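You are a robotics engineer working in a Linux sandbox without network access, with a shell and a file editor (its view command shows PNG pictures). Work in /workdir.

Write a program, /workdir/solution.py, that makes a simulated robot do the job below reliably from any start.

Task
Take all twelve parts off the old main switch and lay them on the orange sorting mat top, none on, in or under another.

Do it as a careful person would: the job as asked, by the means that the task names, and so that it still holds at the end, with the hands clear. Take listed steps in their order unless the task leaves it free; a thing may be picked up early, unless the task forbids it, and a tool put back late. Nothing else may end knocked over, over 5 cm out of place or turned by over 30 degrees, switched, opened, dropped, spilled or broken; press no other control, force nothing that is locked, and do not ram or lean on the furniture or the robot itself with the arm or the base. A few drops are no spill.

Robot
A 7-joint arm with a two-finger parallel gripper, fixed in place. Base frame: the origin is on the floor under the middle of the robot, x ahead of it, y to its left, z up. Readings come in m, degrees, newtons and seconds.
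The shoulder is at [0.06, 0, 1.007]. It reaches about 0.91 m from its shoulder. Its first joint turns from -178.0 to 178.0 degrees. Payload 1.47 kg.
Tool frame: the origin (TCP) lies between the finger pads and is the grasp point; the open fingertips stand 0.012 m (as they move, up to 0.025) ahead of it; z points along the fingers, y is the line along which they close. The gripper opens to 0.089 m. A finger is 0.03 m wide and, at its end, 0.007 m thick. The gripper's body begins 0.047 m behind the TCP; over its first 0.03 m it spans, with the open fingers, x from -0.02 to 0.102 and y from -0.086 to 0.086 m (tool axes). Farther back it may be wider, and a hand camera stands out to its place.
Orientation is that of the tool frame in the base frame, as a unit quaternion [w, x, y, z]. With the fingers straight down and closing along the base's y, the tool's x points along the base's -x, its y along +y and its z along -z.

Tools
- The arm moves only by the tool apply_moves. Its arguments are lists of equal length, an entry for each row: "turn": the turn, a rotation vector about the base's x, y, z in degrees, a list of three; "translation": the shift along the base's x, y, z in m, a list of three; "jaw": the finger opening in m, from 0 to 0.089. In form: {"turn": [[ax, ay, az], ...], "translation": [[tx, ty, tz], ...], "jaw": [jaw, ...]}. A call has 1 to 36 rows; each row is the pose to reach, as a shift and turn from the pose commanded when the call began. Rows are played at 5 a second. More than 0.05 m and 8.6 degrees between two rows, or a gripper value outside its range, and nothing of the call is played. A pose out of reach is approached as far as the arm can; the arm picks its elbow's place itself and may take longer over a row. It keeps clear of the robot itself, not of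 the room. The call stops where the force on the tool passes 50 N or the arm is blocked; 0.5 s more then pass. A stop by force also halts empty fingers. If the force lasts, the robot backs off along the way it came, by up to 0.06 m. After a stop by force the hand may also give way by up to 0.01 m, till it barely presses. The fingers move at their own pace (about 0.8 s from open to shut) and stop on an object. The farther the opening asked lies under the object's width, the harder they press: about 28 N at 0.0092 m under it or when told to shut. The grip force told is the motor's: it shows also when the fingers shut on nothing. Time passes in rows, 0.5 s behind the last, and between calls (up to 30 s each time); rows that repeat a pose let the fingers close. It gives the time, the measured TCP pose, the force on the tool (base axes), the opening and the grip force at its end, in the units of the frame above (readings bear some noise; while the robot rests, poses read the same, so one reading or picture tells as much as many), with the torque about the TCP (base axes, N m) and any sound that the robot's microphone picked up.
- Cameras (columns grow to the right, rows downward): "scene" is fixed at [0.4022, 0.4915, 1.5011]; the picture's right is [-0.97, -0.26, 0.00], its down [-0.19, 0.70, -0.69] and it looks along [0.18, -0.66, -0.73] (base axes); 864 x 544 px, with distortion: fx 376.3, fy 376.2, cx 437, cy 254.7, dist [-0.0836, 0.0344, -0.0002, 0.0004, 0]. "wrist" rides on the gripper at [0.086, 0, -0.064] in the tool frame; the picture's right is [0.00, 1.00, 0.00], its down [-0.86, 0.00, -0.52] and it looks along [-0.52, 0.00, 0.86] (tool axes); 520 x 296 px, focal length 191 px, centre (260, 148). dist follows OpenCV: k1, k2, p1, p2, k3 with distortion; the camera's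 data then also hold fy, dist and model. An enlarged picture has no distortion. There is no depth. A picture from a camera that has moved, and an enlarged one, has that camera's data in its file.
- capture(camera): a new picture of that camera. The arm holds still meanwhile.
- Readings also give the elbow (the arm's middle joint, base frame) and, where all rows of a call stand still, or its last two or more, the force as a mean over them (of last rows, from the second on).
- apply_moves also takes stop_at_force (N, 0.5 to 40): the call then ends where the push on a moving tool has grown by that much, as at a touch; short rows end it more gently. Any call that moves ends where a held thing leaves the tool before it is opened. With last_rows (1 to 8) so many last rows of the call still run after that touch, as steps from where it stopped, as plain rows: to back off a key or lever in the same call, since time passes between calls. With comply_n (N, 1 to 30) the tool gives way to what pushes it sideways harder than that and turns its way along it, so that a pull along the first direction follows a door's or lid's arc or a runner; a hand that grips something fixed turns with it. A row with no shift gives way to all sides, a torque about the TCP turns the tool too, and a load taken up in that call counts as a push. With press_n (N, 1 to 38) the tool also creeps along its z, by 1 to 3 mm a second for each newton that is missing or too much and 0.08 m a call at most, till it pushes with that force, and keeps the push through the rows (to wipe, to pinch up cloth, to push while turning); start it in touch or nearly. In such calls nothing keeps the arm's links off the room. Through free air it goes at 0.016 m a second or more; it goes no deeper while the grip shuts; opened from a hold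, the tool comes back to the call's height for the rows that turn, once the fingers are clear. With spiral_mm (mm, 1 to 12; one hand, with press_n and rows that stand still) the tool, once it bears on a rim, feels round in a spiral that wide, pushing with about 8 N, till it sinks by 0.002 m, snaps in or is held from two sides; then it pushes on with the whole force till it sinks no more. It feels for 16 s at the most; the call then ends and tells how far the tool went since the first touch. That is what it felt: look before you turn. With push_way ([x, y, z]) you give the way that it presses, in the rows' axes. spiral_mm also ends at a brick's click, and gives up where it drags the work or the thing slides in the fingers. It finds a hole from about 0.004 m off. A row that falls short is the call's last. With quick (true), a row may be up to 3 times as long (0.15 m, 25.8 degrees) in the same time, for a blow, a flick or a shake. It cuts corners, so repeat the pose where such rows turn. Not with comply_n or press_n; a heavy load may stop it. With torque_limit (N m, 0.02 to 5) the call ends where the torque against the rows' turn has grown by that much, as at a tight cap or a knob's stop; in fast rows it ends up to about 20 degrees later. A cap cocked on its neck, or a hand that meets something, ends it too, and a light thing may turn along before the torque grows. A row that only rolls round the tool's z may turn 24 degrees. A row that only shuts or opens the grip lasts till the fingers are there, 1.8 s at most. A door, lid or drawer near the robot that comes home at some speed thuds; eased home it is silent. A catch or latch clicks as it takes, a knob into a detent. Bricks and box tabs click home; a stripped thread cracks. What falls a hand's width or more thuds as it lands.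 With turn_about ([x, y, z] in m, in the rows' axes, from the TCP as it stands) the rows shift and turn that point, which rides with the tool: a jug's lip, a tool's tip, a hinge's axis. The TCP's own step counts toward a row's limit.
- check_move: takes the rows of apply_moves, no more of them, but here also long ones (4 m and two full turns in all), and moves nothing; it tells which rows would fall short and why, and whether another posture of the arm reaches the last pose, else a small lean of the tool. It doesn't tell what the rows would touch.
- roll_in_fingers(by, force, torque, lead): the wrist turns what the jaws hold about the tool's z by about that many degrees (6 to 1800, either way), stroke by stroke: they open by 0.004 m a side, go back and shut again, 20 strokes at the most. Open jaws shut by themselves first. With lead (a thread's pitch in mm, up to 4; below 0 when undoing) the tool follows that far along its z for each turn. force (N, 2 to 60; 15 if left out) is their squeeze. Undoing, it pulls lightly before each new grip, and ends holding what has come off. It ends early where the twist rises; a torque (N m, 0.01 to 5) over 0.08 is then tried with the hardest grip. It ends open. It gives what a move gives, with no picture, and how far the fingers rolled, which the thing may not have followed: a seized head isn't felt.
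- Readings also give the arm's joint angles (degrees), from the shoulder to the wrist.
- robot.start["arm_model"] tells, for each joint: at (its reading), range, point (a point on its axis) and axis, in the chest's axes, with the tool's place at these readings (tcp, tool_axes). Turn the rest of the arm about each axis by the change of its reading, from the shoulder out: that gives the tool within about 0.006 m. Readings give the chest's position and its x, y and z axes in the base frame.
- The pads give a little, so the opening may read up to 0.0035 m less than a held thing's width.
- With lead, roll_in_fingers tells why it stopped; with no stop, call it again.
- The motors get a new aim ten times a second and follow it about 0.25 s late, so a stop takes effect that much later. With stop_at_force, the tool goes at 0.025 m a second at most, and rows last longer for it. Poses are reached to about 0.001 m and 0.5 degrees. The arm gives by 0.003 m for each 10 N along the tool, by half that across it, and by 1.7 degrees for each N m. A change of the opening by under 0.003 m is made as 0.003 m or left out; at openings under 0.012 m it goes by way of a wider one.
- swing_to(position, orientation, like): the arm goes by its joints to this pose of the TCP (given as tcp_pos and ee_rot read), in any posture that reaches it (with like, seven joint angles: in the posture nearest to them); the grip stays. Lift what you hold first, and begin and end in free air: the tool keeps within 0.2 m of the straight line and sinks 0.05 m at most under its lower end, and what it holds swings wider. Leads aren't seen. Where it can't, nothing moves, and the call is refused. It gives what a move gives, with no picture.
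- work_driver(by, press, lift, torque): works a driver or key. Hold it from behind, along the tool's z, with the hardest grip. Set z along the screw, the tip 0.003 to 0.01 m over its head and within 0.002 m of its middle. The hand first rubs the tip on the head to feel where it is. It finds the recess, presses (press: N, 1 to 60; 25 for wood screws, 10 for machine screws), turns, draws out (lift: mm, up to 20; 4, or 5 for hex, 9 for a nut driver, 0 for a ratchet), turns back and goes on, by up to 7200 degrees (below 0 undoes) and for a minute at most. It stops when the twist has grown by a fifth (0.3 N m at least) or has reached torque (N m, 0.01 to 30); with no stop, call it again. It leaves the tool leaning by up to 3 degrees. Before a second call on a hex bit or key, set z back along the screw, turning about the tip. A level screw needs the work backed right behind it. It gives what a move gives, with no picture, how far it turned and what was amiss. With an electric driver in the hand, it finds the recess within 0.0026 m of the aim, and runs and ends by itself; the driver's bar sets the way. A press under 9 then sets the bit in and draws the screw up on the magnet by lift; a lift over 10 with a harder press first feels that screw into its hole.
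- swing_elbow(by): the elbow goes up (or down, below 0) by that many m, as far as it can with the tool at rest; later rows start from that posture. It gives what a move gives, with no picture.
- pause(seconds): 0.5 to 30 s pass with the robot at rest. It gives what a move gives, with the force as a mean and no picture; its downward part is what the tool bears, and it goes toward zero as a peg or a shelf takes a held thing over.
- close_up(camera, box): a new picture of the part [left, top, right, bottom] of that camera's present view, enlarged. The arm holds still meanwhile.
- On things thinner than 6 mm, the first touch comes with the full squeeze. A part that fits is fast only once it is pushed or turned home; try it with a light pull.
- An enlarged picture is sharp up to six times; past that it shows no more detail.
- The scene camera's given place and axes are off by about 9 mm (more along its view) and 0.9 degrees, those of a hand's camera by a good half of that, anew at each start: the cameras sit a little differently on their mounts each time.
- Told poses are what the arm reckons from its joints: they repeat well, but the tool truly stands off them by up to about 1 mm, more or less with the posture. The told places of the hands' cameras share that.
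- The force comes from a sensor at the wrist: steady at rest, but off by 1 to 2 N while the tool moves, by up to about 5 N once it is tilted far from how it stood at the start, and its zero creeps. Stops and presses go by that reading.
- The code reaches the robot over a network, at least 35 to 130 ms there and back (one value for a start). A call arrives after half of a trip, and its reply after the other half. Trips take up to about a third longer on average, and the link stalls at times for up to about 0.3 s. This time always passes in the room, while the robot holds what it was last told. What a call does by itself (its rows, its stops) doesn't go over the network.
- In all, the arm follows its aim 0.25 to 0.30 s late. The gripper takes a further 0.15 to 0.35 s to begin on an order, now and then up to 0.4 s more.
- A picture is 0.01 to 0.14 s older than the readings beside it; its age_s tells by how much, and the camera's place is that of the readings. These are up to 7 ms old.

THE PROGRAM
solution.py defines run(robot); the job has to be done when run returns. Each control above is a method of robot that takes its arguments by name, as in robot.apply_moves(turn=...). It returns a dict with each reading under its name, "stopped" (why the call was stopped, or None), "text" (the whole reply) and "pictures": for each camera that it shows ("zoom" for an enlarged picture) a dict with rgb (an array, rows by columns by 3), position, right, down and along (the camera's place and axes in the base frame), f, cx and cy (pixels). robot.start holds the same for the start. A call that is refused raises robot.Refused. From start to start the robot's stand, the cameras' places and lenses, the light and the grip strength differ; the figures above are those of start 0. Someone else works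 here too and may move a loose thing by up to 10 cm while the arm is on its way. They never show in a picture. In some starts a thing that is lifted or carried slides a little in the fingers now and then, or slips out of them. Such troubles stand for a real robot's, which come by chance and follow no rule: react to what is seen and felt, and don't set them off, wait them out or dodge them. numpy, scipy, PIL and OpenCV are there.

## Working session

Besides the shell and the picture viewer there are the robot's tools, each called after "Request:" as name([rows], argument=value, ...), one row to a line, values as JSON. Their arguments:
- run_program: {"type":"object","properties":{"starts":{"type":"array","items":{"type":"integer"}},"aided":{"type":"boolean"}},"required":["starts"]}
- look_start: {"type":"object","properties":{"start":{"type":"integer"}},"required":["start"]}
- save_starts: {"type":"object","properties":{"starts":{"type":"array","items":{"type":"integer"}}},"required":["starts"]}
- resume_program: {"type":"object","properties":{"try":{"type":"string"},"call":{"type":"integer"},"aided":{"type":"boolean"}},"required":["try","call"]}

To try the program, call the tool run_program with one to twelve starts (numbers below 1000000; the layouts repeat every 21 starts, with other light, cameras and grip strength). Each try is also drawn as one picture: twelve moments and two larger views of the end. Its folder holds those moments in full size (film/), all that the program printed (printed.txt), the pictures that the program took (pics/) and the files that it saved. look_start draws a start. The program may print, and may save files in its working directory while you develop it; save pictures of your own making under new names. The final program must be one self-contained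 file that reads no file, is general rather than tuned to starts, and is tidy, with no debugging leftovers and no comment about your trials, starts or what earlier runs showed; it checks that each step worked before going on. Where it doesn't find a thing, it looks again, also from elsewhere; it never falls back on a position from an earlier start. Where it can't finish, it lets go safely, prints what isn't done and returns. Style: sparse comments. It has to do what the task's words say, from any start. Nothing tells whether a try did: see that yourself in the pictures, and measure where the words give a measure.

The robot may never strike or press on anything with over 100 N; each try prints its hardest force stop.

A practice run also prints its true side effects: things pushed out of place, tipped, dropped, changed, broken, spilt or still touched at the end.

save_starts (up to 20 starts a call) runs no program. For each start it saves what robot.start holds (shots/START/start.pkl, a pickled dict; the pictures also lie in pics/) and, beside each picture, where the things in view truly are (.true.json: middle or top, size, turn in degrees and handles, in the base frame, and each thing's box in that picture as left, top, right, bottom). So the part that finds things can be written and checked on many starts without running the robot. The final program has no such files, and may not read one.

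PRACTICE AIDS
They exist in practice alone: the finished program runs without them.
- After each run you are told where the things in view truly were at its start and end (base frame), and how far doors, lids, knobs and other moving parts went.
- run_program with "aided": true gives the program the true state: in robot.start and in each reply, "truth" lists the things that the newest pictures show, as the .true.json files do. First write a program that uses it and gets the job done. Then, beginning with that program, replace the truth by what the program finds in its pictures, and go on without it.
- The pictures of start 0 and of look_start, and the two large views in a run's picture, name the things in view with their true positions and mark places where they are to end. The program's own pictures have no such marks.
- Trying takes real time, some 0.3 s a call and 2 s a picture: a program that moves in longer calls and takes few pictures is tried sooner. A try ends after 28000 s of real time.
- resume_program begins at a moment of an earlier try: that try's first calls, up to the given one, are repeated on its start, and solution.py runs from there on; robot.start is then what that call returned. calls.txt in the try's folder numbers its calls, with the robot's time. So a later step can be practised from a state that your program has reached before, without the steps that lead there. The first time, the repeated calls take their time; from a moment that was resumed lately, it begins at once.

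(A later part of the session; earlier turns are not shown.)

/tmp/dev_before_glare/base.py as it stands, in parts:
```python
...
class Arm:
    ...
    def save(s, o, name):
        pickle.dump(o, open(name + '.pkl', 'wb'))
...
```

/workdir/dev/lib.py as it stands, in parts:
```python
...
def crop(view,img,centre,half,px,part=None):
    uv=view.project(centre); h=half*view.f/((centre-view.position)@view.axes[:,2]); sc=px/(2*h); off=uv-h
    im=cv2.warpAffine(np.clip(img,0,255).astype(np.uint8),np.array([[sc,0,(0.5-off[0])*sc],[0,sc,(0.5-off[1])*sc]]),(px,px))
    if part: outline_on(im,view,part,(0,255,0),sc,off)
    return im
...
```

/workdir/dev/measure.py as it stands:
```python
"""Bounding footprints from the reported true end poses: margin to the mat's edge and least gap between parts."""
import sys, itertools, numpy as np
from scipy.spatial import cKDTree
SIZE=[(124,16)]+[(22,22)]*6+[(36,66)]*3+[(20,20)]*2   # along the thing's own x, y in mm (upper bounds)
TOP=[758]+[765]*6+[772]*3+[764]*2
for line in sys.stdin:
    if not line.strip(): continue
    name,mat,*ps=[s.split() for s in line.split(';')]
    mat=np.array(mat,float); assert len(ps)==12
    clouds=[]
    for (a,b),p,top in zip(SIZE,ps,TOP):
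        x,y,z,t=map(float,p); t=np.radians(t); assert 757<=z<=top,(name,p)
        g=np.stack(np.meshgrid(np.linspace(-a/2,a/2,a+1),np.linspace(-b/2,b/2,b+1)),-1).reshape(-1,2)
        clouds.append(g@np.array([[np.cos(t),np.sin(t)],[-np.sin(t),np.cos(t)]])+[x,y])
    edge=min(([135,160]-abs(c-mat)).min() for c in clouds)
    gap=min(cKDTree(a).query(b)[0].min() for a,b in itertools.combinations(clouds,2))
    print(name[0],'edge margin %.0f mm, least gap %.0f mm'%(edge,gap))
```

```bash
cd /workdir && python3 dev/measure.py <<'E'
61;565 -185;588 -258 758 -90;479 -256 765 -90;564 -154 765 -90;528 -251 765 -90;479 -196 765 -90;564 -106 765 -90;528 -207 765 -90;649 -104 760 -90;648 -168 760 -89;523 -308 760 -90;649 -252 758 -23;653 -306 758 156
62;615 -235;642 -306 758 -90;595 -150 765 -90;636 -150 765 -90;696 -150 765 -90;547 -168 765 -90;540 -227 765 -90;606 -210 765 -90;576 -289 760 -90;691 -206 760 -90;552 -357 760 -90;701 -308 758 0;701 -357 758 0
63;715 -185;727 -99 758 -90;803 -147 765 -90;664 -165 765 -90;640 -255 765 -90;616 -152 765 -90;664 -117 765 -90;640 -213 765 -90;724 -233 760 -91;700 -300 760 -90;801 -231 760 180;807 -296 758 -91;760 -302 758 180
64;615 -335;689 -345 758 -90;648 -231 765 -90;630 -292 765 -90;629 -341 765 -90;583 -273 765 -90;563 -334 765 -90;696 -250 765 -90;533 -396 760 -89;624 -396 760 -90;575 -451 760 -90;638 -454 758 178;696 -453 758 179
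65;665 -185;692 -257 758 -90;591 -181 765 -90;662 -119 765 -90;634 -175 761 -112;614 -108 765 -90;576 -240 765 0;631 -251 765 -90;746 -98 760 -90;746 -164 760 -90;602 -308 760 -90;751 -253 758 1;750 -307 758 178
66;715 -335;651 -405 758 -90;694 -209 765 0;620 -293 765 0;675 -304 765 -90;811 -233 765 -90;633 -215 765 -90;688 -256 765 -90;765 -296 760 -88;747 -361 760 -91;774 -437 760 -2;705 -455 758 178;745 -237 758 -32
67;565 -285;647 -308 758 -90;520 -285 765 -90;647 -165 765 -90;647 -212 765 -90;472 -285 765 -90;587 -224 765 -90;497 -344 765 -90;587 -282 760 -90;580 -346 760 -90;527 -400 760 -90;588 -406 758 -21;646 -405 758 176
68;665 -285;684 -356 758 -90;577 -340 765 -90;654 -253 765 -90;624 -344 765 -90;571 -279 765 -90;654 -206 765 -90;624 -302 765 -90;743 -209 760 -90;744 -274 760 -89;617 -400 760 -90;749 -355 758 178;730 -404 758 180
69;665 -235;728 -257 758 -90;620 -143 765 -90;662 -150 765 -89;584 -294 765 -90;572 -143 765 -90;602 -204 765 -90;668 -198 765 -90;662 -254 760 -89;746 -144 760 -90;647 -334 760 178;696 -354 758 175;747 -354 758 176
70;715 -285;678 -356 758 -90;707 -194 765 -90;683 -256 765 -90;635 -267 765 -90;659 -194 765 -90;629 -327 765 0;629 -387 761 180;774 -215 760 -92;767 -281 760 -90;749 -352 760 -90;725 -406 758 176;802 -395 758 -85
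71;565 -185;617 -257 758 -90;567 -118 765 -90;485 -273 765 -90;595 -54 765 -126;478 -214 765 -90;557 -183 765 -90;659 -244 765 -180;552 -240 760 -89;641 -150 760 -90;551 -308 760 -90;654 -76 758 146;652 -304 758 -1
72;615 -235;643 -305 758 -90;534 -288 765 -90;582 -252 765 -90;582 -300 765 -90;702 -271 765 0;612 -203 765 -90;696 -156 765 -90;629 -138 760 -90;696 -212 760 -89;552 -357 760 -89;696 -312 758 0;691 -362 758 156
E
grep -c slipped runs/031_*/printed.txt | tr '\n' ' '; cmp solution.py runs/031_start72/solution.py && echo "solution.py is the tried one"
python3 - <<'E'
from PIL import Image
import glob
W=Image.new('RGB',(4*420,3*300))
for i,k in enumerate(range(61,73)):
    f=sorted(glob.glob(f'/workdir/runs/031_start{k}/pics/*.png'))[-1]
    im=Image.open(f).convert('RGB'); w,h=im.size
    W.paste(im.crop((int(w/2-h*0.7),0,int(w/2+h*0.7),h)).resize((420,300)),(i%4*420,i//4*300))
W.save('/workdir/dev/ends_031.png')
E
```

```text
61 edge margin 18 mm, least gap 21 mm
62 edge margin 20 mm, least gap 19 mm
63 edge margin 12 mm, least gap 17 mm
64 edge margin 20 mm, least gap 19 mm
65 edge margin 19 mm, least gap 18 mm
66 edge margin 23 mm, least gap 24 mm
67 edge margin 26 mm, least gap 15 mm
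68 edge margin 23 mm, least gap 19 mm
69 edge margin 21 mm, least gap 20 mm
70 edge margin 27 mm, least gap 18 mm
71 edge margin 14 mm, least gap 17 mm
72 edge margin 19 mm, least gap 17 mm
runs/031_start61/printed.txt:0 runs/031_start62/printed.txt:0 runs/031_start63/printed.txt:1 runs/031_start64/printed.txt:0 runs/031_start65/printed.txt:1 runs/031_start66/printed.txt:1 runs/031_start67/printed.txt:0 runs/031_start68/printed.txt:0 runs/031_start69/printed.txt:0 runs/031_start70/printed.txt:3 runs/031_start71/printed.txt:3 runs/031_start72/printed.txt:2 solution.py is the tried one
```

View /workdir/dev/ends_031.png

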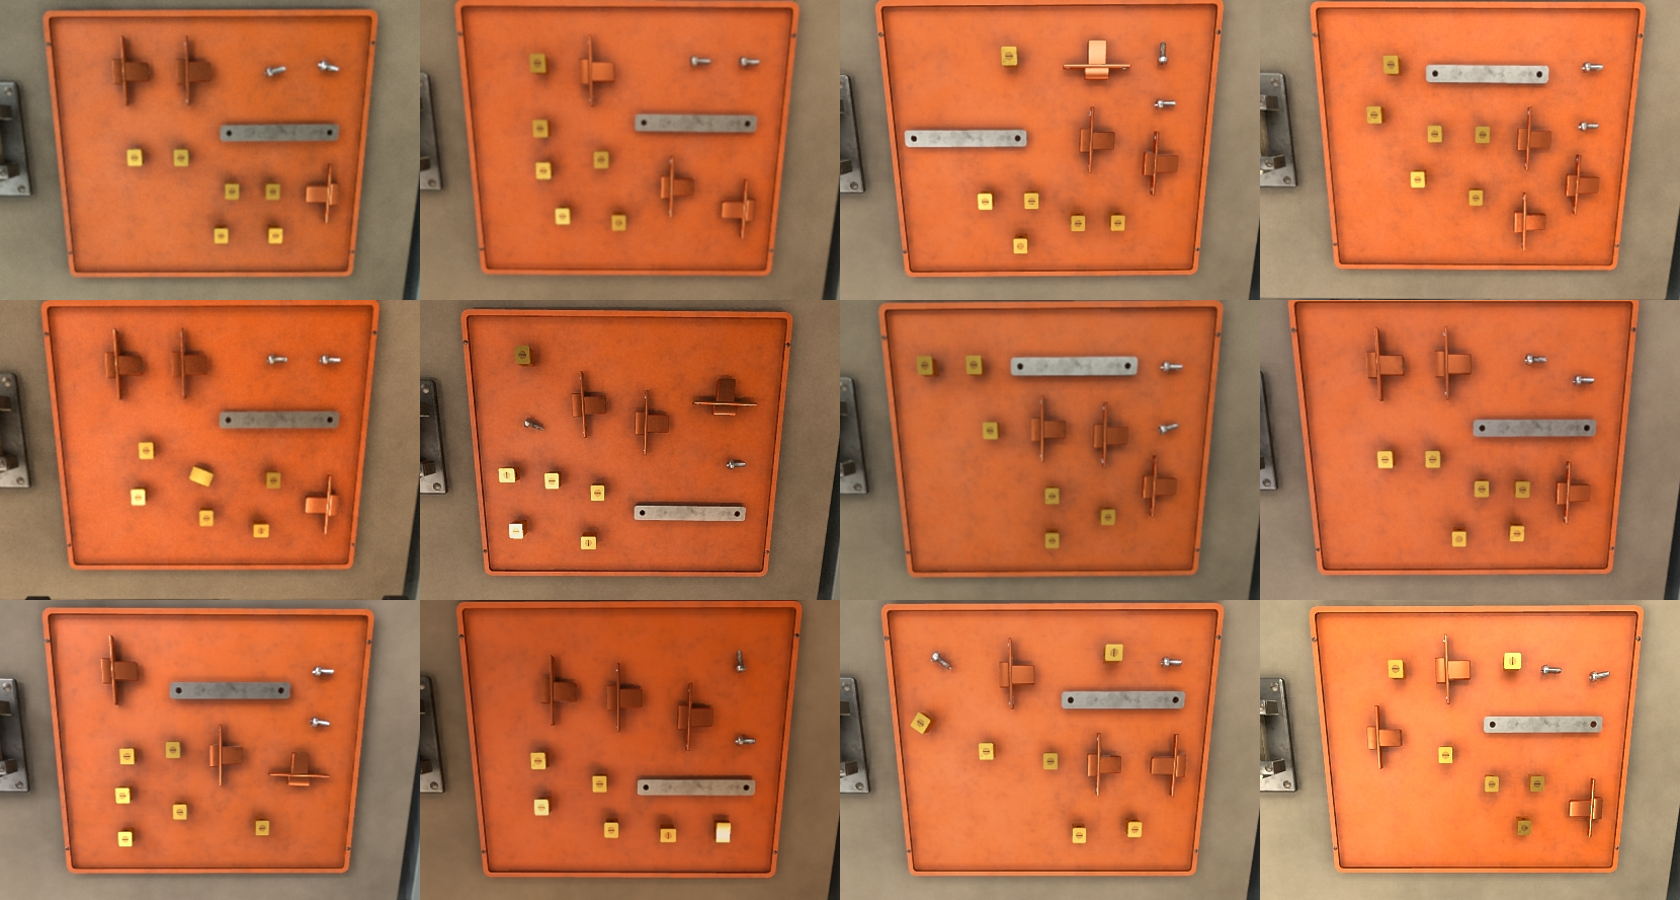

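Request:
run_program(starts=[2113,7741,15208,33419,58002,104729,250007,377711,499979,612345,808081,987654])

```text
start 2113: the program ran to its end; ended at 784 s after 195 calls; force stops 0; side effects: none; picture: runs/032_start2113/film.png
truly, at the start (base frame, m): orange sorting mat top top [0.665, -0.185, 0.754], turned -90.0 degrees; steel strap middle [0.68, 0.1, 0.81], turned -90.0 degrees; brass terminal middle [0.653, 0.13, 0.781], turned -90.0 degrees; brass terminal middle [0.653, 0.1, 0.781], turned -90.0 degrees; brass terminal middle [0.653, 0.07, 0.781], turned -90.0 degrees; copper bridge middle [0.68, 0.13, 0.788], turned -90.0 degrees; copper bridge middle [0.68, 0.1, 0.788], turned -90.0 degrees; copper bridge middle [0.68, 0.07, 0.788], turned -90.0 degrees; yellow cross screwdriver middle [0.683, 0.276, 0.862], turned -109.0 degrees
truly, at the end (base frame, m): orange sorting mat top top [0.665, -0.185, 0.754], turned -90.0 degrees; steel strap middle [0.687, -0.263, 0.758], turned -90.0 degrees; brass terminal middle [0.579, -0.239, 0.765], turned -90.0 degrees; brass terminal middle [0.663, -0.16, 0.765], turned -90.0 degrees; brass terminal middle [0.627, -0.251, 0.765], turned -90.0 degrees; brass terminal middle [0.615, -0.149, 0.765], turned -90.0 degrees; brass terminal middle [0.664, -0.112, 0.765], turned -90.0 degrees; brass terminal middle [0.627, -0.208, 0.765], turned -90.0 degrees; copper bridge middle [0.747, -0.114, 0.76], turned -89.0 degrees; copper bridge middle [0.747, -0.176, 0.76], turned -89.0 degrees; copper bridge middle [0.603, -0.309, 0.76], turned -90.0 degrees; strap screw middle [0.747, -0.258, 0.758], turned 0.0 degrees; strap screw middle [0.747, -0.305, 0.758], turned 178.0 degrees
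All twelve parts lie on the mat.

start 7741: the program ran to its end; ended at 853 s after 226 calls; force stops 0; side effects: none; picture: runs/032_start7741/film.png
truly, at the start (base frame, m): orange sorting mat top top [0.665, -0.185, 0.754], turned -90.0 degrees; steel strap middle [0.68, 0.1, 0.81], turned -90.0 degrees; brass terminal middle [0.653, 0.13, 0.781], turned -90.0 degrees; brass terminal middle [0.653, 0.1, 0.781], turned -90.0 degrees; brass terminal middle [0.653, 0.07, 0.781], turned -90.0 degrees; brass terminal middle [0.707, 0.13, 0.781], turned -90.0 degrees; brass terminal middle [0.707, 0.1, 0.781], turned -90.0 degrees; copper bridge middle [0.68, 0.13, 0.788], turned -90.0 degrees; copper bridge middle [0.68, 0.1, 0.788], turned -90.0 degrees; copper bridge middle [0.68, 0.07, 0.788], turned -90.0 degrees
truly, at the end (base frame, m): orange sorting mat top top [0.665, -0.185, 0.754], turned -90.0 degrees; steel strap middle [0.684, -0.257, 0.758], turned -90.0 degrees; brass terminal middle [0.606, -0.178, 0.765], turned -90.0 degrees; brass terminal middle [0.744, -0.064, 0.761], turned -180.0 degrees; brass terminal middle [0.744, -0.107, 0.765], turned -90.0 degrees; brass terminal middle [0.63, -0.101, 0.765], turned -90.0 degrees; brass terminal middle [0.684, -0.106, 0.765], turned -90.0 degrees; brass terminal middle [0.654, -0.161, 0.765], turned -90.0 degrees; copper bridge middle [0.618, -0.247, 0.76], turned -90.0 degrees; copper bridge middle [0.738, -0.162, 0.76], turned -91.0 degrees; copper bridge middle [0.599, -0.308, 0.76], turned -90.0 degrees; strap screw middle [0.743, -0.251, 0.758], turned -3.0 degrees; strap screw middle [0.744, -0.305, 0.758], turned 179.0 degrees
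the terminal slipped from the fingers
All twelve parts lie on the mat.

start 15208: the program ran to its end; ended at 840 s after 226 calls; force stops 0; side effects: none; picture: runs/032_start15208/film.png
truly, at the start (base frame, m): orange sorting mat top top [0.565, -0.285, 0.754], turned -90.0 degrees; steel strap middle [0.58, 0.0, 0.81], turned -90.0 degrees; brass terminal middle [0.553, 0.03, 0.781], turned -90.0 degrees; brass terminal middle [0.553, 0.0, 0.781], turned -90.0 degrees; brass terminal middle [0.553, -0.03, 0.781], turned -90.0 degrees; copper bridge middle [0.58, 0.03, 0.788], turned -90.0 degrees; copper bridge middle [0.58, 0.0, 0.788], turned -90.0 degrees; copper bridge middle [0.58, -0.03, 0.788], turned -90.0 degrees; yellow cross screwdriver middle [0.583, 0.176, 0.862], turned -109.0 degrees
truly, at the end (base frame, m): orange sorting mat top top [0.565, -0.285, 0.754], turned -90.0 degrees; steel strap middle [0.646, -0.308, 0.758], turned -90.0 degrees; brass terminal middle [0.538, -0.237, 0.765], turned -90.0 degrees; brass terminal middle [0.586, -0.243, 0.765], turned -90.0 degrees; brass terminal middle [0.587, -0.29, 0.765], turned -90.0 degrees; brass terminal middle [0.574, -0.183, 0.765], turned -90.0 degrees; brass terminal middle [0.519, -0.297, 0.765], turned -90.0 degrees; brass terminal middle [0.496, -0.345, 0.765], turned -90.0 degrees; copper bridge middle [0.646, -0.203, 0.76], turned -90.0 degrees; copper bridge middle [0.581, -0.346, 0.76], turned -91.0 degrees; copper bridge middle [0.532, -0.401, 0.76], turned -90.0 degrees; strap screw middle [0.592, -0.405, 0.758], turned 0.0 degrees; strap screw middle [0.649, -0.409, 0.758], turned -4.0 degrees
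the screw slipped from the fingers
All twelve parts lie on the mat.

start 33419: the program ran to its end; ended at 907 s after 257 calls; force stops 0; side effects: none; picture: runs/032_start33419/film.png
truly, at the start (base frame, m): orange sorting mat top top [0.565, -0.185, 0.754], turned -90.0 degrees; steel strap middle [0.58, 0.1, 0.81], turned -90.0 degrees; brass terminal middle [0.553, 0.13, 0.781], turned -90.0 degrees; brass terminal middle [0.553, 0.1, 0.781], turned -90.0 degrees; brass terminal middle [0.553, 0.07, 0.781], turned -90.0 degrees; brass terminal middle [0.607, 0.13, 0.781], turned -90.0 degrees; brass terminal middle [0.607, 0.1, 0.781], turned -90.0 degrees; brass terminal middle [0.607, 0.07, 0.781], turned -90.0 degrees; copper bridge middle [0.58, 0.13, 0.788], turned -90.0 degrees; copper bridge middle [0.58, 0.1, 0.788], turned -90.0 degrees; copper bridge middle [0.58, 0.07, 0.788], turned -90.0 degrees; strap screw middle [0.58, 0.153, 0.808], turned -90.0 degrees; strap screw middle [0.58, 0.047, 0.808], turned -90.0 degrees; yellow cross screwdriver middle [0.583, 0.276, 0.862], turned -109.0 degrees
truly, at the end (base frame, m): orange sorting mat top top [0.565, -0.185, 0.754], turned -90.0 degrees; steel strap middle [0.591, -0.255, 0.758], turned -90.0 degrees; brass terminal middle [0.58, -0.088, 0.765], turned -90.0 degrees; brass terminal middle [0.561, -0.155, 0.765], turned -90.0 degrees; brass terminal middle [0.531, -0.257, 0.765], turned -90.0 degrees; brass terminal middle [0.479, -0.19, 0.765], turned -90.0 degrees; brass terminal middle [0.475, -0.256, 0.761], turned -90.0 degrees; brass terminal middle [0.531, -0.215, 0.765], turned -90.0 degrees; copper bridge middle [0.645, -0.093, 0.76], turned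 -89.0 degrees; copper bridge middle [0.645, -0.162, 0.76], turned -90.0 degrees; copper bridge middle [0.525, -0.309, 0.76], turned -90.0 degrees; strap screw middle [0.647, -0.249, 0.758], turned -2.0 degrees; strap screw middle [0.645, -0.304, 0.758], turned 177.0 degrees
the bridge slipped from the fingers
the terminal slipped from the fingers
All twelve parts lie on the mat.

start 58002: the program ran to its end; ended at 794 s after 194 calls; force stops 0; side effects: none; picture: runs/032_start58002/film.png
truly, at the start (base frame, m): orange sorting mat top top [0.715, -0.185, 0.754], turned -90.0 degrees; steel strap middle [0.73, 0.1, 0.81], turned -90.0 degrees; brass terminal middle [0.703, 0.13, 0.781], turned -90.0 degrees; brass terminal middle [0.703, 0.1, 0.781], turned -90.0 degrees; brass terminal middle [0.703, 0.07, 0.781], turned -90.0 degrees; brass terminal middle [0.757, 0.13, 0.781], turned -90.0 degrees; brass terminal middle [0.757, 0.1, 0.781], turned -90.0 degrees; brass terminal middle [0.757, 0.07, 0.781], turned -90.0 degrees; copper bridge middle [0.73, 0.13, 0.788], turned -90.0 degrees; copper bridge middle [0.73, 0.1, 0.788], turned -90.0 degrees; copper bridge middle [0.73, 0.07, 0.788], turned -90.0 degrees; strap screw middle [0.73, 0.153, 0.808], turned -90.0 degrees; strap screw middle [0.73, 0.047, 0.808], turned -90.0 degrees
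truly, at the end (base frame, m): orange sorting mat top top [0.715, -0.185, 0.754], turned -90.0 degrees; steel strap middle [0.718, -0.256, 0.758], turned -90.0 degrees; brass terminal middle [0.73, -0.089, 0.765], turned -90.0 degrees; brass terminal middle [0.658, -0.196, 0.765], turned -90.0 degrees; brass terminal middle [0.658, -0.243, 0.765], turned -90.0 degrees; brass terminal middle [0.647, -0.137, 0.765], turned -90.0 degrees; brass terminal middle [0.694, -0.147, 0.765], turned -90.0 degrees; brass terminal middle [0.772, -0.087, 0.765], turned -90.0 degrees; copper bridge middle [0.778, -0.155, 0.76], turned -91.0 degrees; copper bridge middle [0.651, -0.3, 0.76], turned -89.0 degrees; copper bridge middle [0.805, -0.233, 0.76], turned -180.0 degrees; strap screw middle [0.809, -0.293, 0.758], turned -94.0 degrees; strap screw middle [0.758, -0.305, 0.758], turned 178.0 degrees
All twelve parts lie on the mat.

start 104729: the program ran to its end; ended at 807 s after 195 calls; force stops 0; side effects: none; picture: runs/032_start104729/film.png
truly, at the start (base frame, m): orange sorting mat top top [0.665, -0.185, 0.754], turned -90.0 degrees; steel strap middle [0.68, 0.1, 0.81], turned -90.0 degrees; brass terminal middle [0.653, 0.13, 0.781], turned -90.0 degrees; brass terminal middle [0.653, 0.1, 0.781], turned -90.0 degrees; brass terminal middle [0.653, 0.07, 0.781], turned -90.0 degrees; brass terminal middle [0.707, 0.13, 0.781], turned -90.0 degrees; brass terminal middle [0.707, 0.1, 0.781], turned -90.0 degrees; brass terminal middle [0.707, 0.07, 0.781], turned -90.0 degrees; copper bridge middle [0.68, 0.13, 0.788], turned -90.0 degrees; copper bridge middle [0.68, 0.1, 0.788], turned -90.0 degrees; copper bridge middle [0.68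, 0.07, 0.788], turned -90.0 degrees; strap screw middle [0.68, 0.153, 0.808], turned -90.0 degrees; strap screw middle [0.68, 0.047, 0.808], turned -90.0 degrees; yellow cross screwdriver middle [0.683, 0.276, 0.862], turned -109.0 degrees
truly, at the end (base frame, m): orange sorting mat top top [0.665, -0.185, 0.754], turned -90.0 degrees; steel strap middle [0.694, -0.256, 0.758], turned -90.0 degrees; brass terminal middle [0.638, -0.1, 0.765], turned -90.0 degrees; brass terminal middle [0.689, -0.105, 0.765], turned -90.0 degrees; brass terminal middle [0.748, -0.1, 0.765], turned -90.0 degrees; brass terminal middle [0.591, -0.118, 0.765], turned -90.0 degrees; brass terminal middle [0.599, -0.177, 0.765], turned -90.0 degrees; brass terminal middle [0.659, -0.159, 0.765], turned -90.0 degrees; copper bridge middle [0.628, -0.239, 0.76], turned -89.0 degrees; copper bridge middle [0.742, -0.154, 0.76], turned -90.0 degrees; copper bridge middle [0.604, -0.307, 0.76], turned -90.0 degrees; strap screw middle [0.753, -0.257, 0.758], turned 177.0 degrees; strap screw middle [0.749, -0.305, 0.758], turned 159.0 degrees
All twelve parts lie on the mat.

start 250007: the program ran to its end; ended at 824 s after 215 calls; force stops 0; side effects: none; picture: runs/032_start250007/film.png
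truly, at the start (base frame, m): orange sorting mat top top [0.665, -0.185, 0.754], turned -90.0 degrees; steel strap middle [0.68, 0.1, 0.81], turned -90.0 degrees; brass terminal middle [0.653, 0.13, 0.781], turned -90.0 degrees; brass terminal middle [0.653, 0.1, 0.781], turned -90.0 degrees; brass terminal middle [0.653, 0.07, 0.781], turned -90.0 degrees; brass terminal middle [0.707, 0.13, 0.781], turned -90.0 degrees; brass terminal middle [0.707, 0.1, 0.781], turned -90.0 degrees; brass terminal middle [0.707, 0.07, 0.781], turned -90.0 degrees; copper bridge middle [0.68, 0.13, 0.788], turned -90.0 degrees; copper bridge middle [0.68, 0.1, 0.788], turned -90.0 degrees; copper bridge middle [0.68, 0.07, 0.788], turned -90.0 degrees; strap screw middle [0.68, 0.153, 0.808], turned -90.0 degrees; strap screw middle [0.68, 0.047, 0.808], turned -90.0 degrees
truly, at the end (base frame, m): orange sorting mat top top [0.665, -0.185, 0.754], turned -90.0 degrees; steel strap middle [0.709, -0.25, 0.758], turned -90.0 degrees; brass terminal middle [0.687, -0.082, 0.765], turned -90.0 degrees; brass terminal middle [0.584, -0.25, 0.765], turned -90.0 degrees; brass terminal middle [0.65, -0.244, 0.765], turned -90.0 degrees; brass terminal middle [0.596, -0.191, 0.765], turned -90.0 degrees; brass terminal middle [0.656, -0.153, 0.765], turned -90.0 degrees; brass terminal middle [0.65, -0.203, 0.765], turned -90.0 degrees; copper bridge middle [0.74, -0.143, 0.76], turned -90.0 degrees; copper bridge middle [0.644, -0.3, 0.76], turned -89.0 degrees; copper bridge middle [0.754, -0.234, 0.76], turned -180.0 degrees; strap screw middle [0.75, -0.303, 0.758], turned 176.0 degrees; strap screw middle [0.732, -0.078, 0.758], turned -56.0 degrees
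the screw slipped from the fingers
All twelve parts lie on the mat.

start 377711: the program ran to its end; ended at 790 s after 195 calls; force stops 0; side effects: none; picture: runs/032_start377711/film.png
truly, at the start (base frame, m): orange sorting mat top top [0.665, -0.285, 0.754], turned -90.0 degrees; steel strap middle [0.68, 0.0, 0.81], turned -90.0 degrees; brass terminal middle [0.653, 0.03, 0.781], turned -90.0 degrees; brass terminal middle [0.653, 0.0, 0.781], turned -90.0 degrees; brass terminal middle [0.653, -0.03, 0.781], turned -90.0 degrees; brass terminal middle [0.707, 0.03, 0.781], turned -90.0 degrees; brass terminal middle [0.707, 0.0, 0.781], turned -90.0 degrees; brass terminal middle [0.707, -0.03, 0.781], turned -90.0 degrees; copper bridge middle [0.68, 0.03, 0.788], turned -90.0 degrees; copper bridge middle [0.68, 0.0, 0.788], turned -90.0 degrees; copper bridge middle [0.68, -0.03, 0.788], turned -90.0 degrees; strap screw middle [0.68, 0.053, 0.808], turned -90.0 degrees; strap screw middle [0.68, -0.053, 0.808], turned -90.0 degrees; yellow cross screwdriver middle [0.683, 0.176, 0.862], turned -109.0 degrees
truly, at the end (base frame, m): orange sorting mat top top [0.665, -0.285, 0.754], turned -90.0 degrees; steel strap middle [0.678, -0.361, 0.758], turned -90.0 degrees; brass terminal middle [0.692, -0.176, 0.765], turned -90.0 degrees; brass terminal middle [0.661, -0.26, 0.765], turned -90.0 degrees; brass terminal middle [0.618, -0.345, 0.765], turned -90.0 degrees; brass terminal middle [0.608, -0.236, 0.765], turned -90.0 degrees; brass terminal middle [0.607, -0.295, 0.765], turned -90.0 degrees; brass terminal middle [0.744, -0.176, 0.765], turned -90.0 degrees; copper bridge middle [0.744, -0.233, 0.76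], turned -89.0 degrees; copper bridge middle [0.612, -0.4, 0.76], turned -90.0 degrees; copper bridge middle [0.744, -0.293, 0.76], turned -91.0 degrees; strap screw middle [0.744, -0.35, 0.758], turned -180.0 degrees; strap screw middle [0.732, -0.403, 0.758], turned 179.0 degrees
All twelve parts lie on the mat.

start 499979: the program ran to its end; ended at 792 s after 194 calls; force stops 0; side effects: none; picture: runs/032_start499979/film.png
truly, at the start (base frame, m): orange sorting mat top top [0.715, -0.185, 0.754], turned -90.0 degrees; steel strap middle [0.73, 0.1, 0.81], turned -90.0 degrees; brass terminal middle [0.703, 0.13, 0.781], turned -90.0 degrees; brass terminal middle [0.703, 0.1, 0.781], turned -90.0 degrees; brass terminal middle [0.703, 0.07, 0.781], turned -90.0 degrees; brass terminal middle [0.757, 0.1, 0.781], turned -90.0 degrees; brass terminal middle [0.757, 0.07, 0.781], turned -90.0 degrees; copper bridge middle [0.73, 0.13, 0.788], turned -90.0 degrees; copper bridge middle [0.73, 0.1, 0.788], turned -90.0 degrees; copper bridge middle [0.73, 0.07, 0.788], turned -90.0 degrees; strap screw middle [0.73, 0.153, 0.808], turned -90.0 degrees; yellow cross screwdriver middle [0.733, 0.276, 0.862], turned -109.0 degrees
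truly, at the end (base frame, m): orange sorting mat top top [0.715, -0.185, 0.754], turned -90.0 degrees; steel strap middle [0.719, -0.256, 0.758], turned -90.0 degrees; brass terminal middle [0.718, -0.089, 0.765], turned -90.0 degrees; brass terminal middle [0.658, -0.197, 0.765], turned -90.0 degrees; brass terminal middle [0.658, -0.245, 0.765], turned -90.0 degrees; brass terminal middle [0.646, -0.137, 0.765], turned -90.0 degrees; brass terminal middle [0.695, -0.148, 0.765], turned -90.0 degrees; brass terminal middle [0.766, -0.106, 0.765], turned -90.0 degrees; copper bridge middle [0.779, -0.158, 0.76], turned -92.0 degrees; copper bridge middle [0.652, -0.3, 0.76], turned -91.0 degrees; copper bridge middle [0.805, -0.233, 0.76], turned -180.0 degrees; strap screw middle [0.808, -0.292, 0.758], turned -90.0 degrees; strap screw middle [0.756, -0.305, 0.758], turned 158.0 degrees
All twelve parts lie on the mat.

start 612345: the program ran to its end; ended at 850 s after 226 calls; force stops 0; side effects: none; picture: runs/032_start612345/film.png
truly, at the start (base frame, m): orange sorting mat top top [0.665, -0.235, 0.754], turned -90.0 degrees; steel strap middle [0.68, 0.05, 0.81], turned -90.0 degrees; brass terminal middle [0.653, 0.08, 0.781], turned -90.0 degrees; brass terminal middle [0.653, 0.05, 0.781], turned -90.0 degrees; brass terminal middle [0.653, 0.02, 0.781], turned -90.0 degrees; brass terminal middle [0.707, 0.08, 0.781], turned -90.0 degrees; brass terminal middle [0.707, 0.05, 0.781], turned -90.0 degrees; brass terminal middle [0.707, 0.02, 0.781], turned -90.0 degrees; copper bridge middle [0.68, 0.08, 0.788], turned -90.0 degrees; copper bridge middle [0.68, 0.05, 0.788], turned -90.0 degrees; copper bridge middle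 [0.68, 0.02, 0.788], turned -90.0 degrees; strap screw middle [0.68, 0.103, 0.808], turned -90.0 degrees
truly, at the end (base frame, m): orange sorting mat top top [0.665, -0.235, 0.754], turned -90.0 degrees; steel strap middle [0.692, -0.312, 0.758], turned -90.0 degrees; brass terminal middle [0.663, -0.164, 0.765], turned -90.0 degrees; brass terminal middle [0.577, -0.228, 0.765], turned -90.0 degrees; brass terminal middle [0.633, -0.3, 0.765], turned -90.0 degrees; brass terminal middle [0.577, -0.288, 0.765], turned -90.0 degrees; brass terminal middle [0.626, -0.252, 0.765], turned -90.0 degrees; brass terminal middle [0.687, -0.217, 0.765], turned -90.0 degrees; copper bridge middle [0.746, -0.165, 0.76], turned -89.0 degrees; copper bridge middle [0.626, -0.352, 0.76], turned -90.0 degrees; copper bridge middle [0.754, -0.241, 0.76], turned -180.0 degrees; strap screw middle [0.747, -0.307, 0.758], turned 180.0 degrees; strap screw middle [0.746, -0.354, 0.758], turned 178.0 degrees
the terminal slipped from the fingers
All twelve parts lie on the mat.

start 808081: the program ran to its end; ended at 843 s after 235 calls; force stops 0; side effects: none; picture: runs/032_start808081/film.png
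truly, at the start (base frame, m): orange sorting mat top top [0.615, -0.335, 0.754], turned -90.0 degrees; steel strap middle [0.63, -0.05, 0.81], turned -90.0 degrees; brass terminal middle [0.603, -0.02, 0.781], turned -90.0 degrees; brass terminal middle [0.603, -0.05, 0.781], turned -90.0 degrees; brass terminal middle [0.603, -0.08, 0.781], turned -90.0 degrees; brass terminal middle [0.657, -0.02, 0.781], turned -90.0 degrees; brass terminal middle [0.657, -0.05, 0.781], turned -90.0 degrees; brass terminal middle [0.657, -0.08, 0.781], turned -90.0 degrees; copper bridge middle [0.63, -0.02, 0.788], turned -90.0 degrees; copper bridge middle [0.63, -0.05, 0.788], turned -90.0 degrees; copper bridge middle [0.63, -0.08, 0.788], turned -90.0 degrees; strap screw middle [0.63, 0.003, 0.808], turned -90.0 degrees; strap screw middle [0.63, -0.103, 0.808], turned -90.0 degrees
truly, at the end (base frame, m): orange sorting mat top top [0.615, -0.335, 0.754], turned -90.0 degrees; steel strap middle [0.684, -0.359, 0.758], turned -90.0 degrees; brass terminal middle [0.568, -0.239, 0.765], turned -90.0 degrees; brass terminal middle [0.617, -0.274, 0.765], turned -90.0 degrees; brass terminal middle [0.623, -0.323, 0.765], turned -90.0 degrees; brass terminal middle [0.521, -0.239, 0.765], turned -90.0 degrees; brass terminal middle [0.551, -0.299, 0.765], turned -90.0 degrees; brass terminal middle [0.533, -0.348, 0.765], turned -90.0 degrees; copper bridge middle [0.694, -0.246, 0.76], turned -90.0 degrees; copper bridge middle [0.599, -0.382, 0.76], turned -70.0 degrees; copper bridge middle [0.576, -0.453, 0.76], turned -90.0 degrees; strap screw middle [0.636, -0.453, 0.758], turned 11.0 degrees; strap screw middle [0.696, -0.453, 0.758], turned 180.0 degrees
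the bridge slipped from the fingers
All twelve parts lie on the mat.

start 987654: the program ran to its end; ended at 848 s after 225 calls; force stops 0; side effects: none; picture: runs/032_start987654/film.png
truly, at the start (base frame, m): orange sorting mat top top [0.715, -0.335, 0.754], turned -90.0 degrees; steel strap middle [0.73, -0.05, 0.81], turned -90.0 degrees; brass terminal middle [0.703, -0.02, 0.781], turned -90.0 degrees; brass terminal middle [0.703, -0.05, 0.781], turned -90.0 degrees; brass terminal middle [0.703, -0.08, 0.781], turned -90.0 degrees; copper bridge middle [0.73, -0.02, 0.788], turned -90.0 degrees; copper bridge middle [0.73, -0.05, 0.788], turned -90.0 degrees; copper bridge middle [0.73, -0.08, 0.788], turned -90.0 degrees; yellow cross screwdriver middle [0.733, 0.126, 0.862], turned -109.0 degrees
truly, at the end (base frame, m): orange sorting mat top top [0.715, -0.335, 0.754], turned -90.0 degrees; steel strap middle [0.652, -0.406, 0.758], turned -90.0 degrees; brass terminal middle [0.73, -0.215, 0.765], turned -180.0 degrees; brass terminal middle [0.629, -0.292, 0.762], turned -90.0 degrees; brass terminal middle [0.729, -0.256, 0.765], turned -90.0 degrees; brass terminal middle [0.622, -0.232, 0.765], turned -90.0 degrees; brass terminal middle [0.67, -0.244, 0.765], turned -90.0 degrees; brass terminal middle [0.676, -0.303, 0.765], turned -90.0 degrees; copper bridge middle [0.76, -0.318, 0.76], turned -91.0 degrees; copper bridge middle [0.805, -0.388, 0.76], turned -1.0 degrees; copper bridge middle [0.73, -0.397, 0.76], turned -90.0 degrees; strap screw middle [0.767, -0.443, 0.758], turned -92.0 degrees; strap screw middle [0.71, -0.455, 0.758], turned -179.0 degrees
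the terminal slipped from the fingers
All twelve parts lie on the mat.
```

```bash
cd /workdir && python3 dev/measure.py <<'E'
2113;665 -185;687 -263 758 -90;579 -239 765 -90;663 -160 765 -90;627 -251 765 -90;615 -149 765 -90;664 -112 765 -90;627 -208 765 -90;747 -114 760 -89;747 -176 760 -89;603 -309 760 -90;747 -258 758 0;747 -305 758 178
7741;665 -185;684 -257 758 -90;606 -178 765 -90;744 -64 761 -180;744 -107 765 -90;630 -101 765 -90;684 -106 765 -90;654 -161 765 -90;618 -247 760 -90;738 -162 760 -91;599 -308 760 -90;743 -251 758 -3;744 -305 758 179
15208;565 -285;646 -308 758 -90;538 -237 765 -90;586 -243 765 -90;587 -290 765 -90;574 -183 765 -90;519 -297 765 -90;496 -345 765 -90;646 -203 760 -90;581 -346 760 -91;532 -401 760 -90;592 -405 758 0;649 -409 758 -4
33419;565 -185;591 -255 758 -90;580 -88 765 -90;561 -155 765 -90;531 -257 765 -90;479 -190 765 -90;475 -256 761 -90;531 -215 765 -90;645 -93 760 -89;645 -162 760 -90;525 -309 760 -90;647 -249 758 -2;645 -304 758 177
58002;715 -185;718 -256 758 -90;730 -89 765 -90;658 -196 765 -90;658 -243 765 -90;647 -137 765 -90;694 -147 765 -90;772 -87 765 -90;778 -155 760 -91;651 -300 760 -89;805 -233 760 -180;809 -293 758 -94;758 -305 758 178
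104729;665 -185;694 -256 758 -90;638 -100 765 -90;689 -105 765 -90;748 -100 765 -90;591 -118 765 -90;599 -177 765 -90;659 -159 765 -90;628 -239 760 -89;742 -154 760 -90;604 -307 760 -90;753 -257 758 177;749 -305 758 159
250007;665 -185;709 -250 758 -90;687 -82 765 -90;584 -250 765 -90;650 -244 765 -90;596 -191 765 -90;656 -153 765 -90;650 -203 765 -90;740 -143 760 -90;644 -300 760 -89;754 -234 760 -180;750 -303 758 176;732 -78 758 -56
377711;665 -285;678 -361 758 -90;692 -176 765 -90;661 -260 765 -90;618 -345 765 -90;608 -236 765 -90;607 -295 765 -90;744 -176 765 -90;744 -233 760 -89;612 -400 760 -90;744 -293 760 -91;744 -350 758 -180;732 -403 758 179
499979;715 -185;719 -256 758 -90;718 -89 765 -90;658 -197 765 -90;658 -245 765 -90;646 -137 765 -90;695 -148 765 -90;766 -106 765 -90;779 -158 760 -92;652 -300 760 -91;805 -233 760 -180;808 -292 758 -90;756 -305 758 158
612345;665 -235;692 -312 758 -90;663 -164 765 -90;577 -228 765 -90;633 -300 765 -90;577 -288 765 -90;626 -252 765 -90;687 -217 765 -90;746 -165 760 -89;626 -352 760 -90;754 -241 760 -180;747 -307 758 180;746 -354 758 178
808081;615 -335;684 -359 758 -90;568 -239 765 -90;617 -274 765 -90;623 -323 765 -90;521 -239 765 -90;551 -299 765 -90;533 -348 765 -90;694 -246 760 -90;599 -382 760 -70;576 -453 760 -90;636 -453 758 11;696 -453 758 180
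987654;715 -335;652 -406 758 -90;730 -215 765 -180;629 -292 762 -90;729 -256 765 -90;622 -232 765 -90;670 -244 765 -90;676 -303 765 -90;760 -318 760 -91;805 -388 760 -1;730 -397 760 -90;767 -443 758 -92;710 -455 758 -179
E
echo "slips: $(cat runs/03[12]_*/printed.txt | grep -c slipped) in $(grep -l slipped runs/03[12]_*/printed.txt | wc -l) tries"; cat runs/03[12]_*/printed.txt | sort | uniq -c; cmp solution.py runs/032_start2113/solution.py && echo "solution.py is the tried one"
python3 - <<'E'
from PIL import Image
import glob
W=Image.new('RGB',(4*336,3*240))
for i,d in enumerate(sorted(glob.glob('/workdir/runs/032_*'))):
    im=Image.open(sorted(glob.glob(d+'/pics/*.png'))[-1]).convert('RGB'); w,h=im.size
    W.paste(im.crop((int(w/2-h*0.7),0,int(w/2+h*0.7),h)).resize((336,240)),(i%4*336,i//4*240))
W.save('/workdir/dev/ends_032.png')
E
```

```text
2113 edge margin 18 mm, least gap 20 mm
7741 edge margin 19 mm, least gap 20 mm
15208 edge margin 21 mm, least gap 17 mm
33419 edge margin 18 mm, least gap 18 mm
58002 edge margin 26 mm, least gap 16 mm
104729 edge margin 20 mm, least gap 22 mm
250007 edge margin 26 mm, least gap 19 mm
377711 edge margin 22 mm, least gap 23 mm
499979 edge margin 26 mm, least gap 16 mm
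612345 edge margin 21 mm, least gap 22 mm
808081 edge margin 23 mm, least gap 15 mm
987654 edge margin 26 mm, least gap 16 mm
slips: 19 in 13 tries
     24 All twelve parts lie on the mat.
      4 the bridge slipped from the fingers
      4 the screw slipped from the fingers
      1 the strap slipped from the fingers
     10 the terminal slipped from the fingers
solution.py is the tried one
```

View /workdir/dev/ends_032.png

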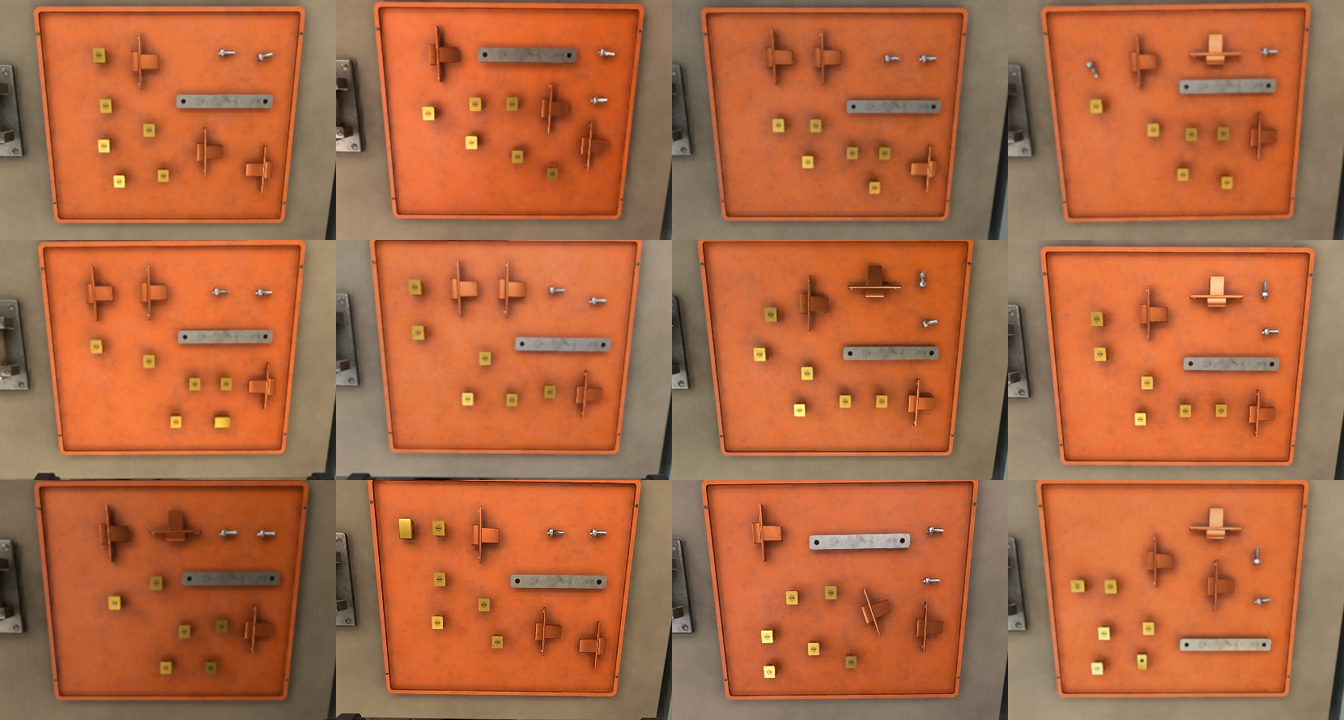

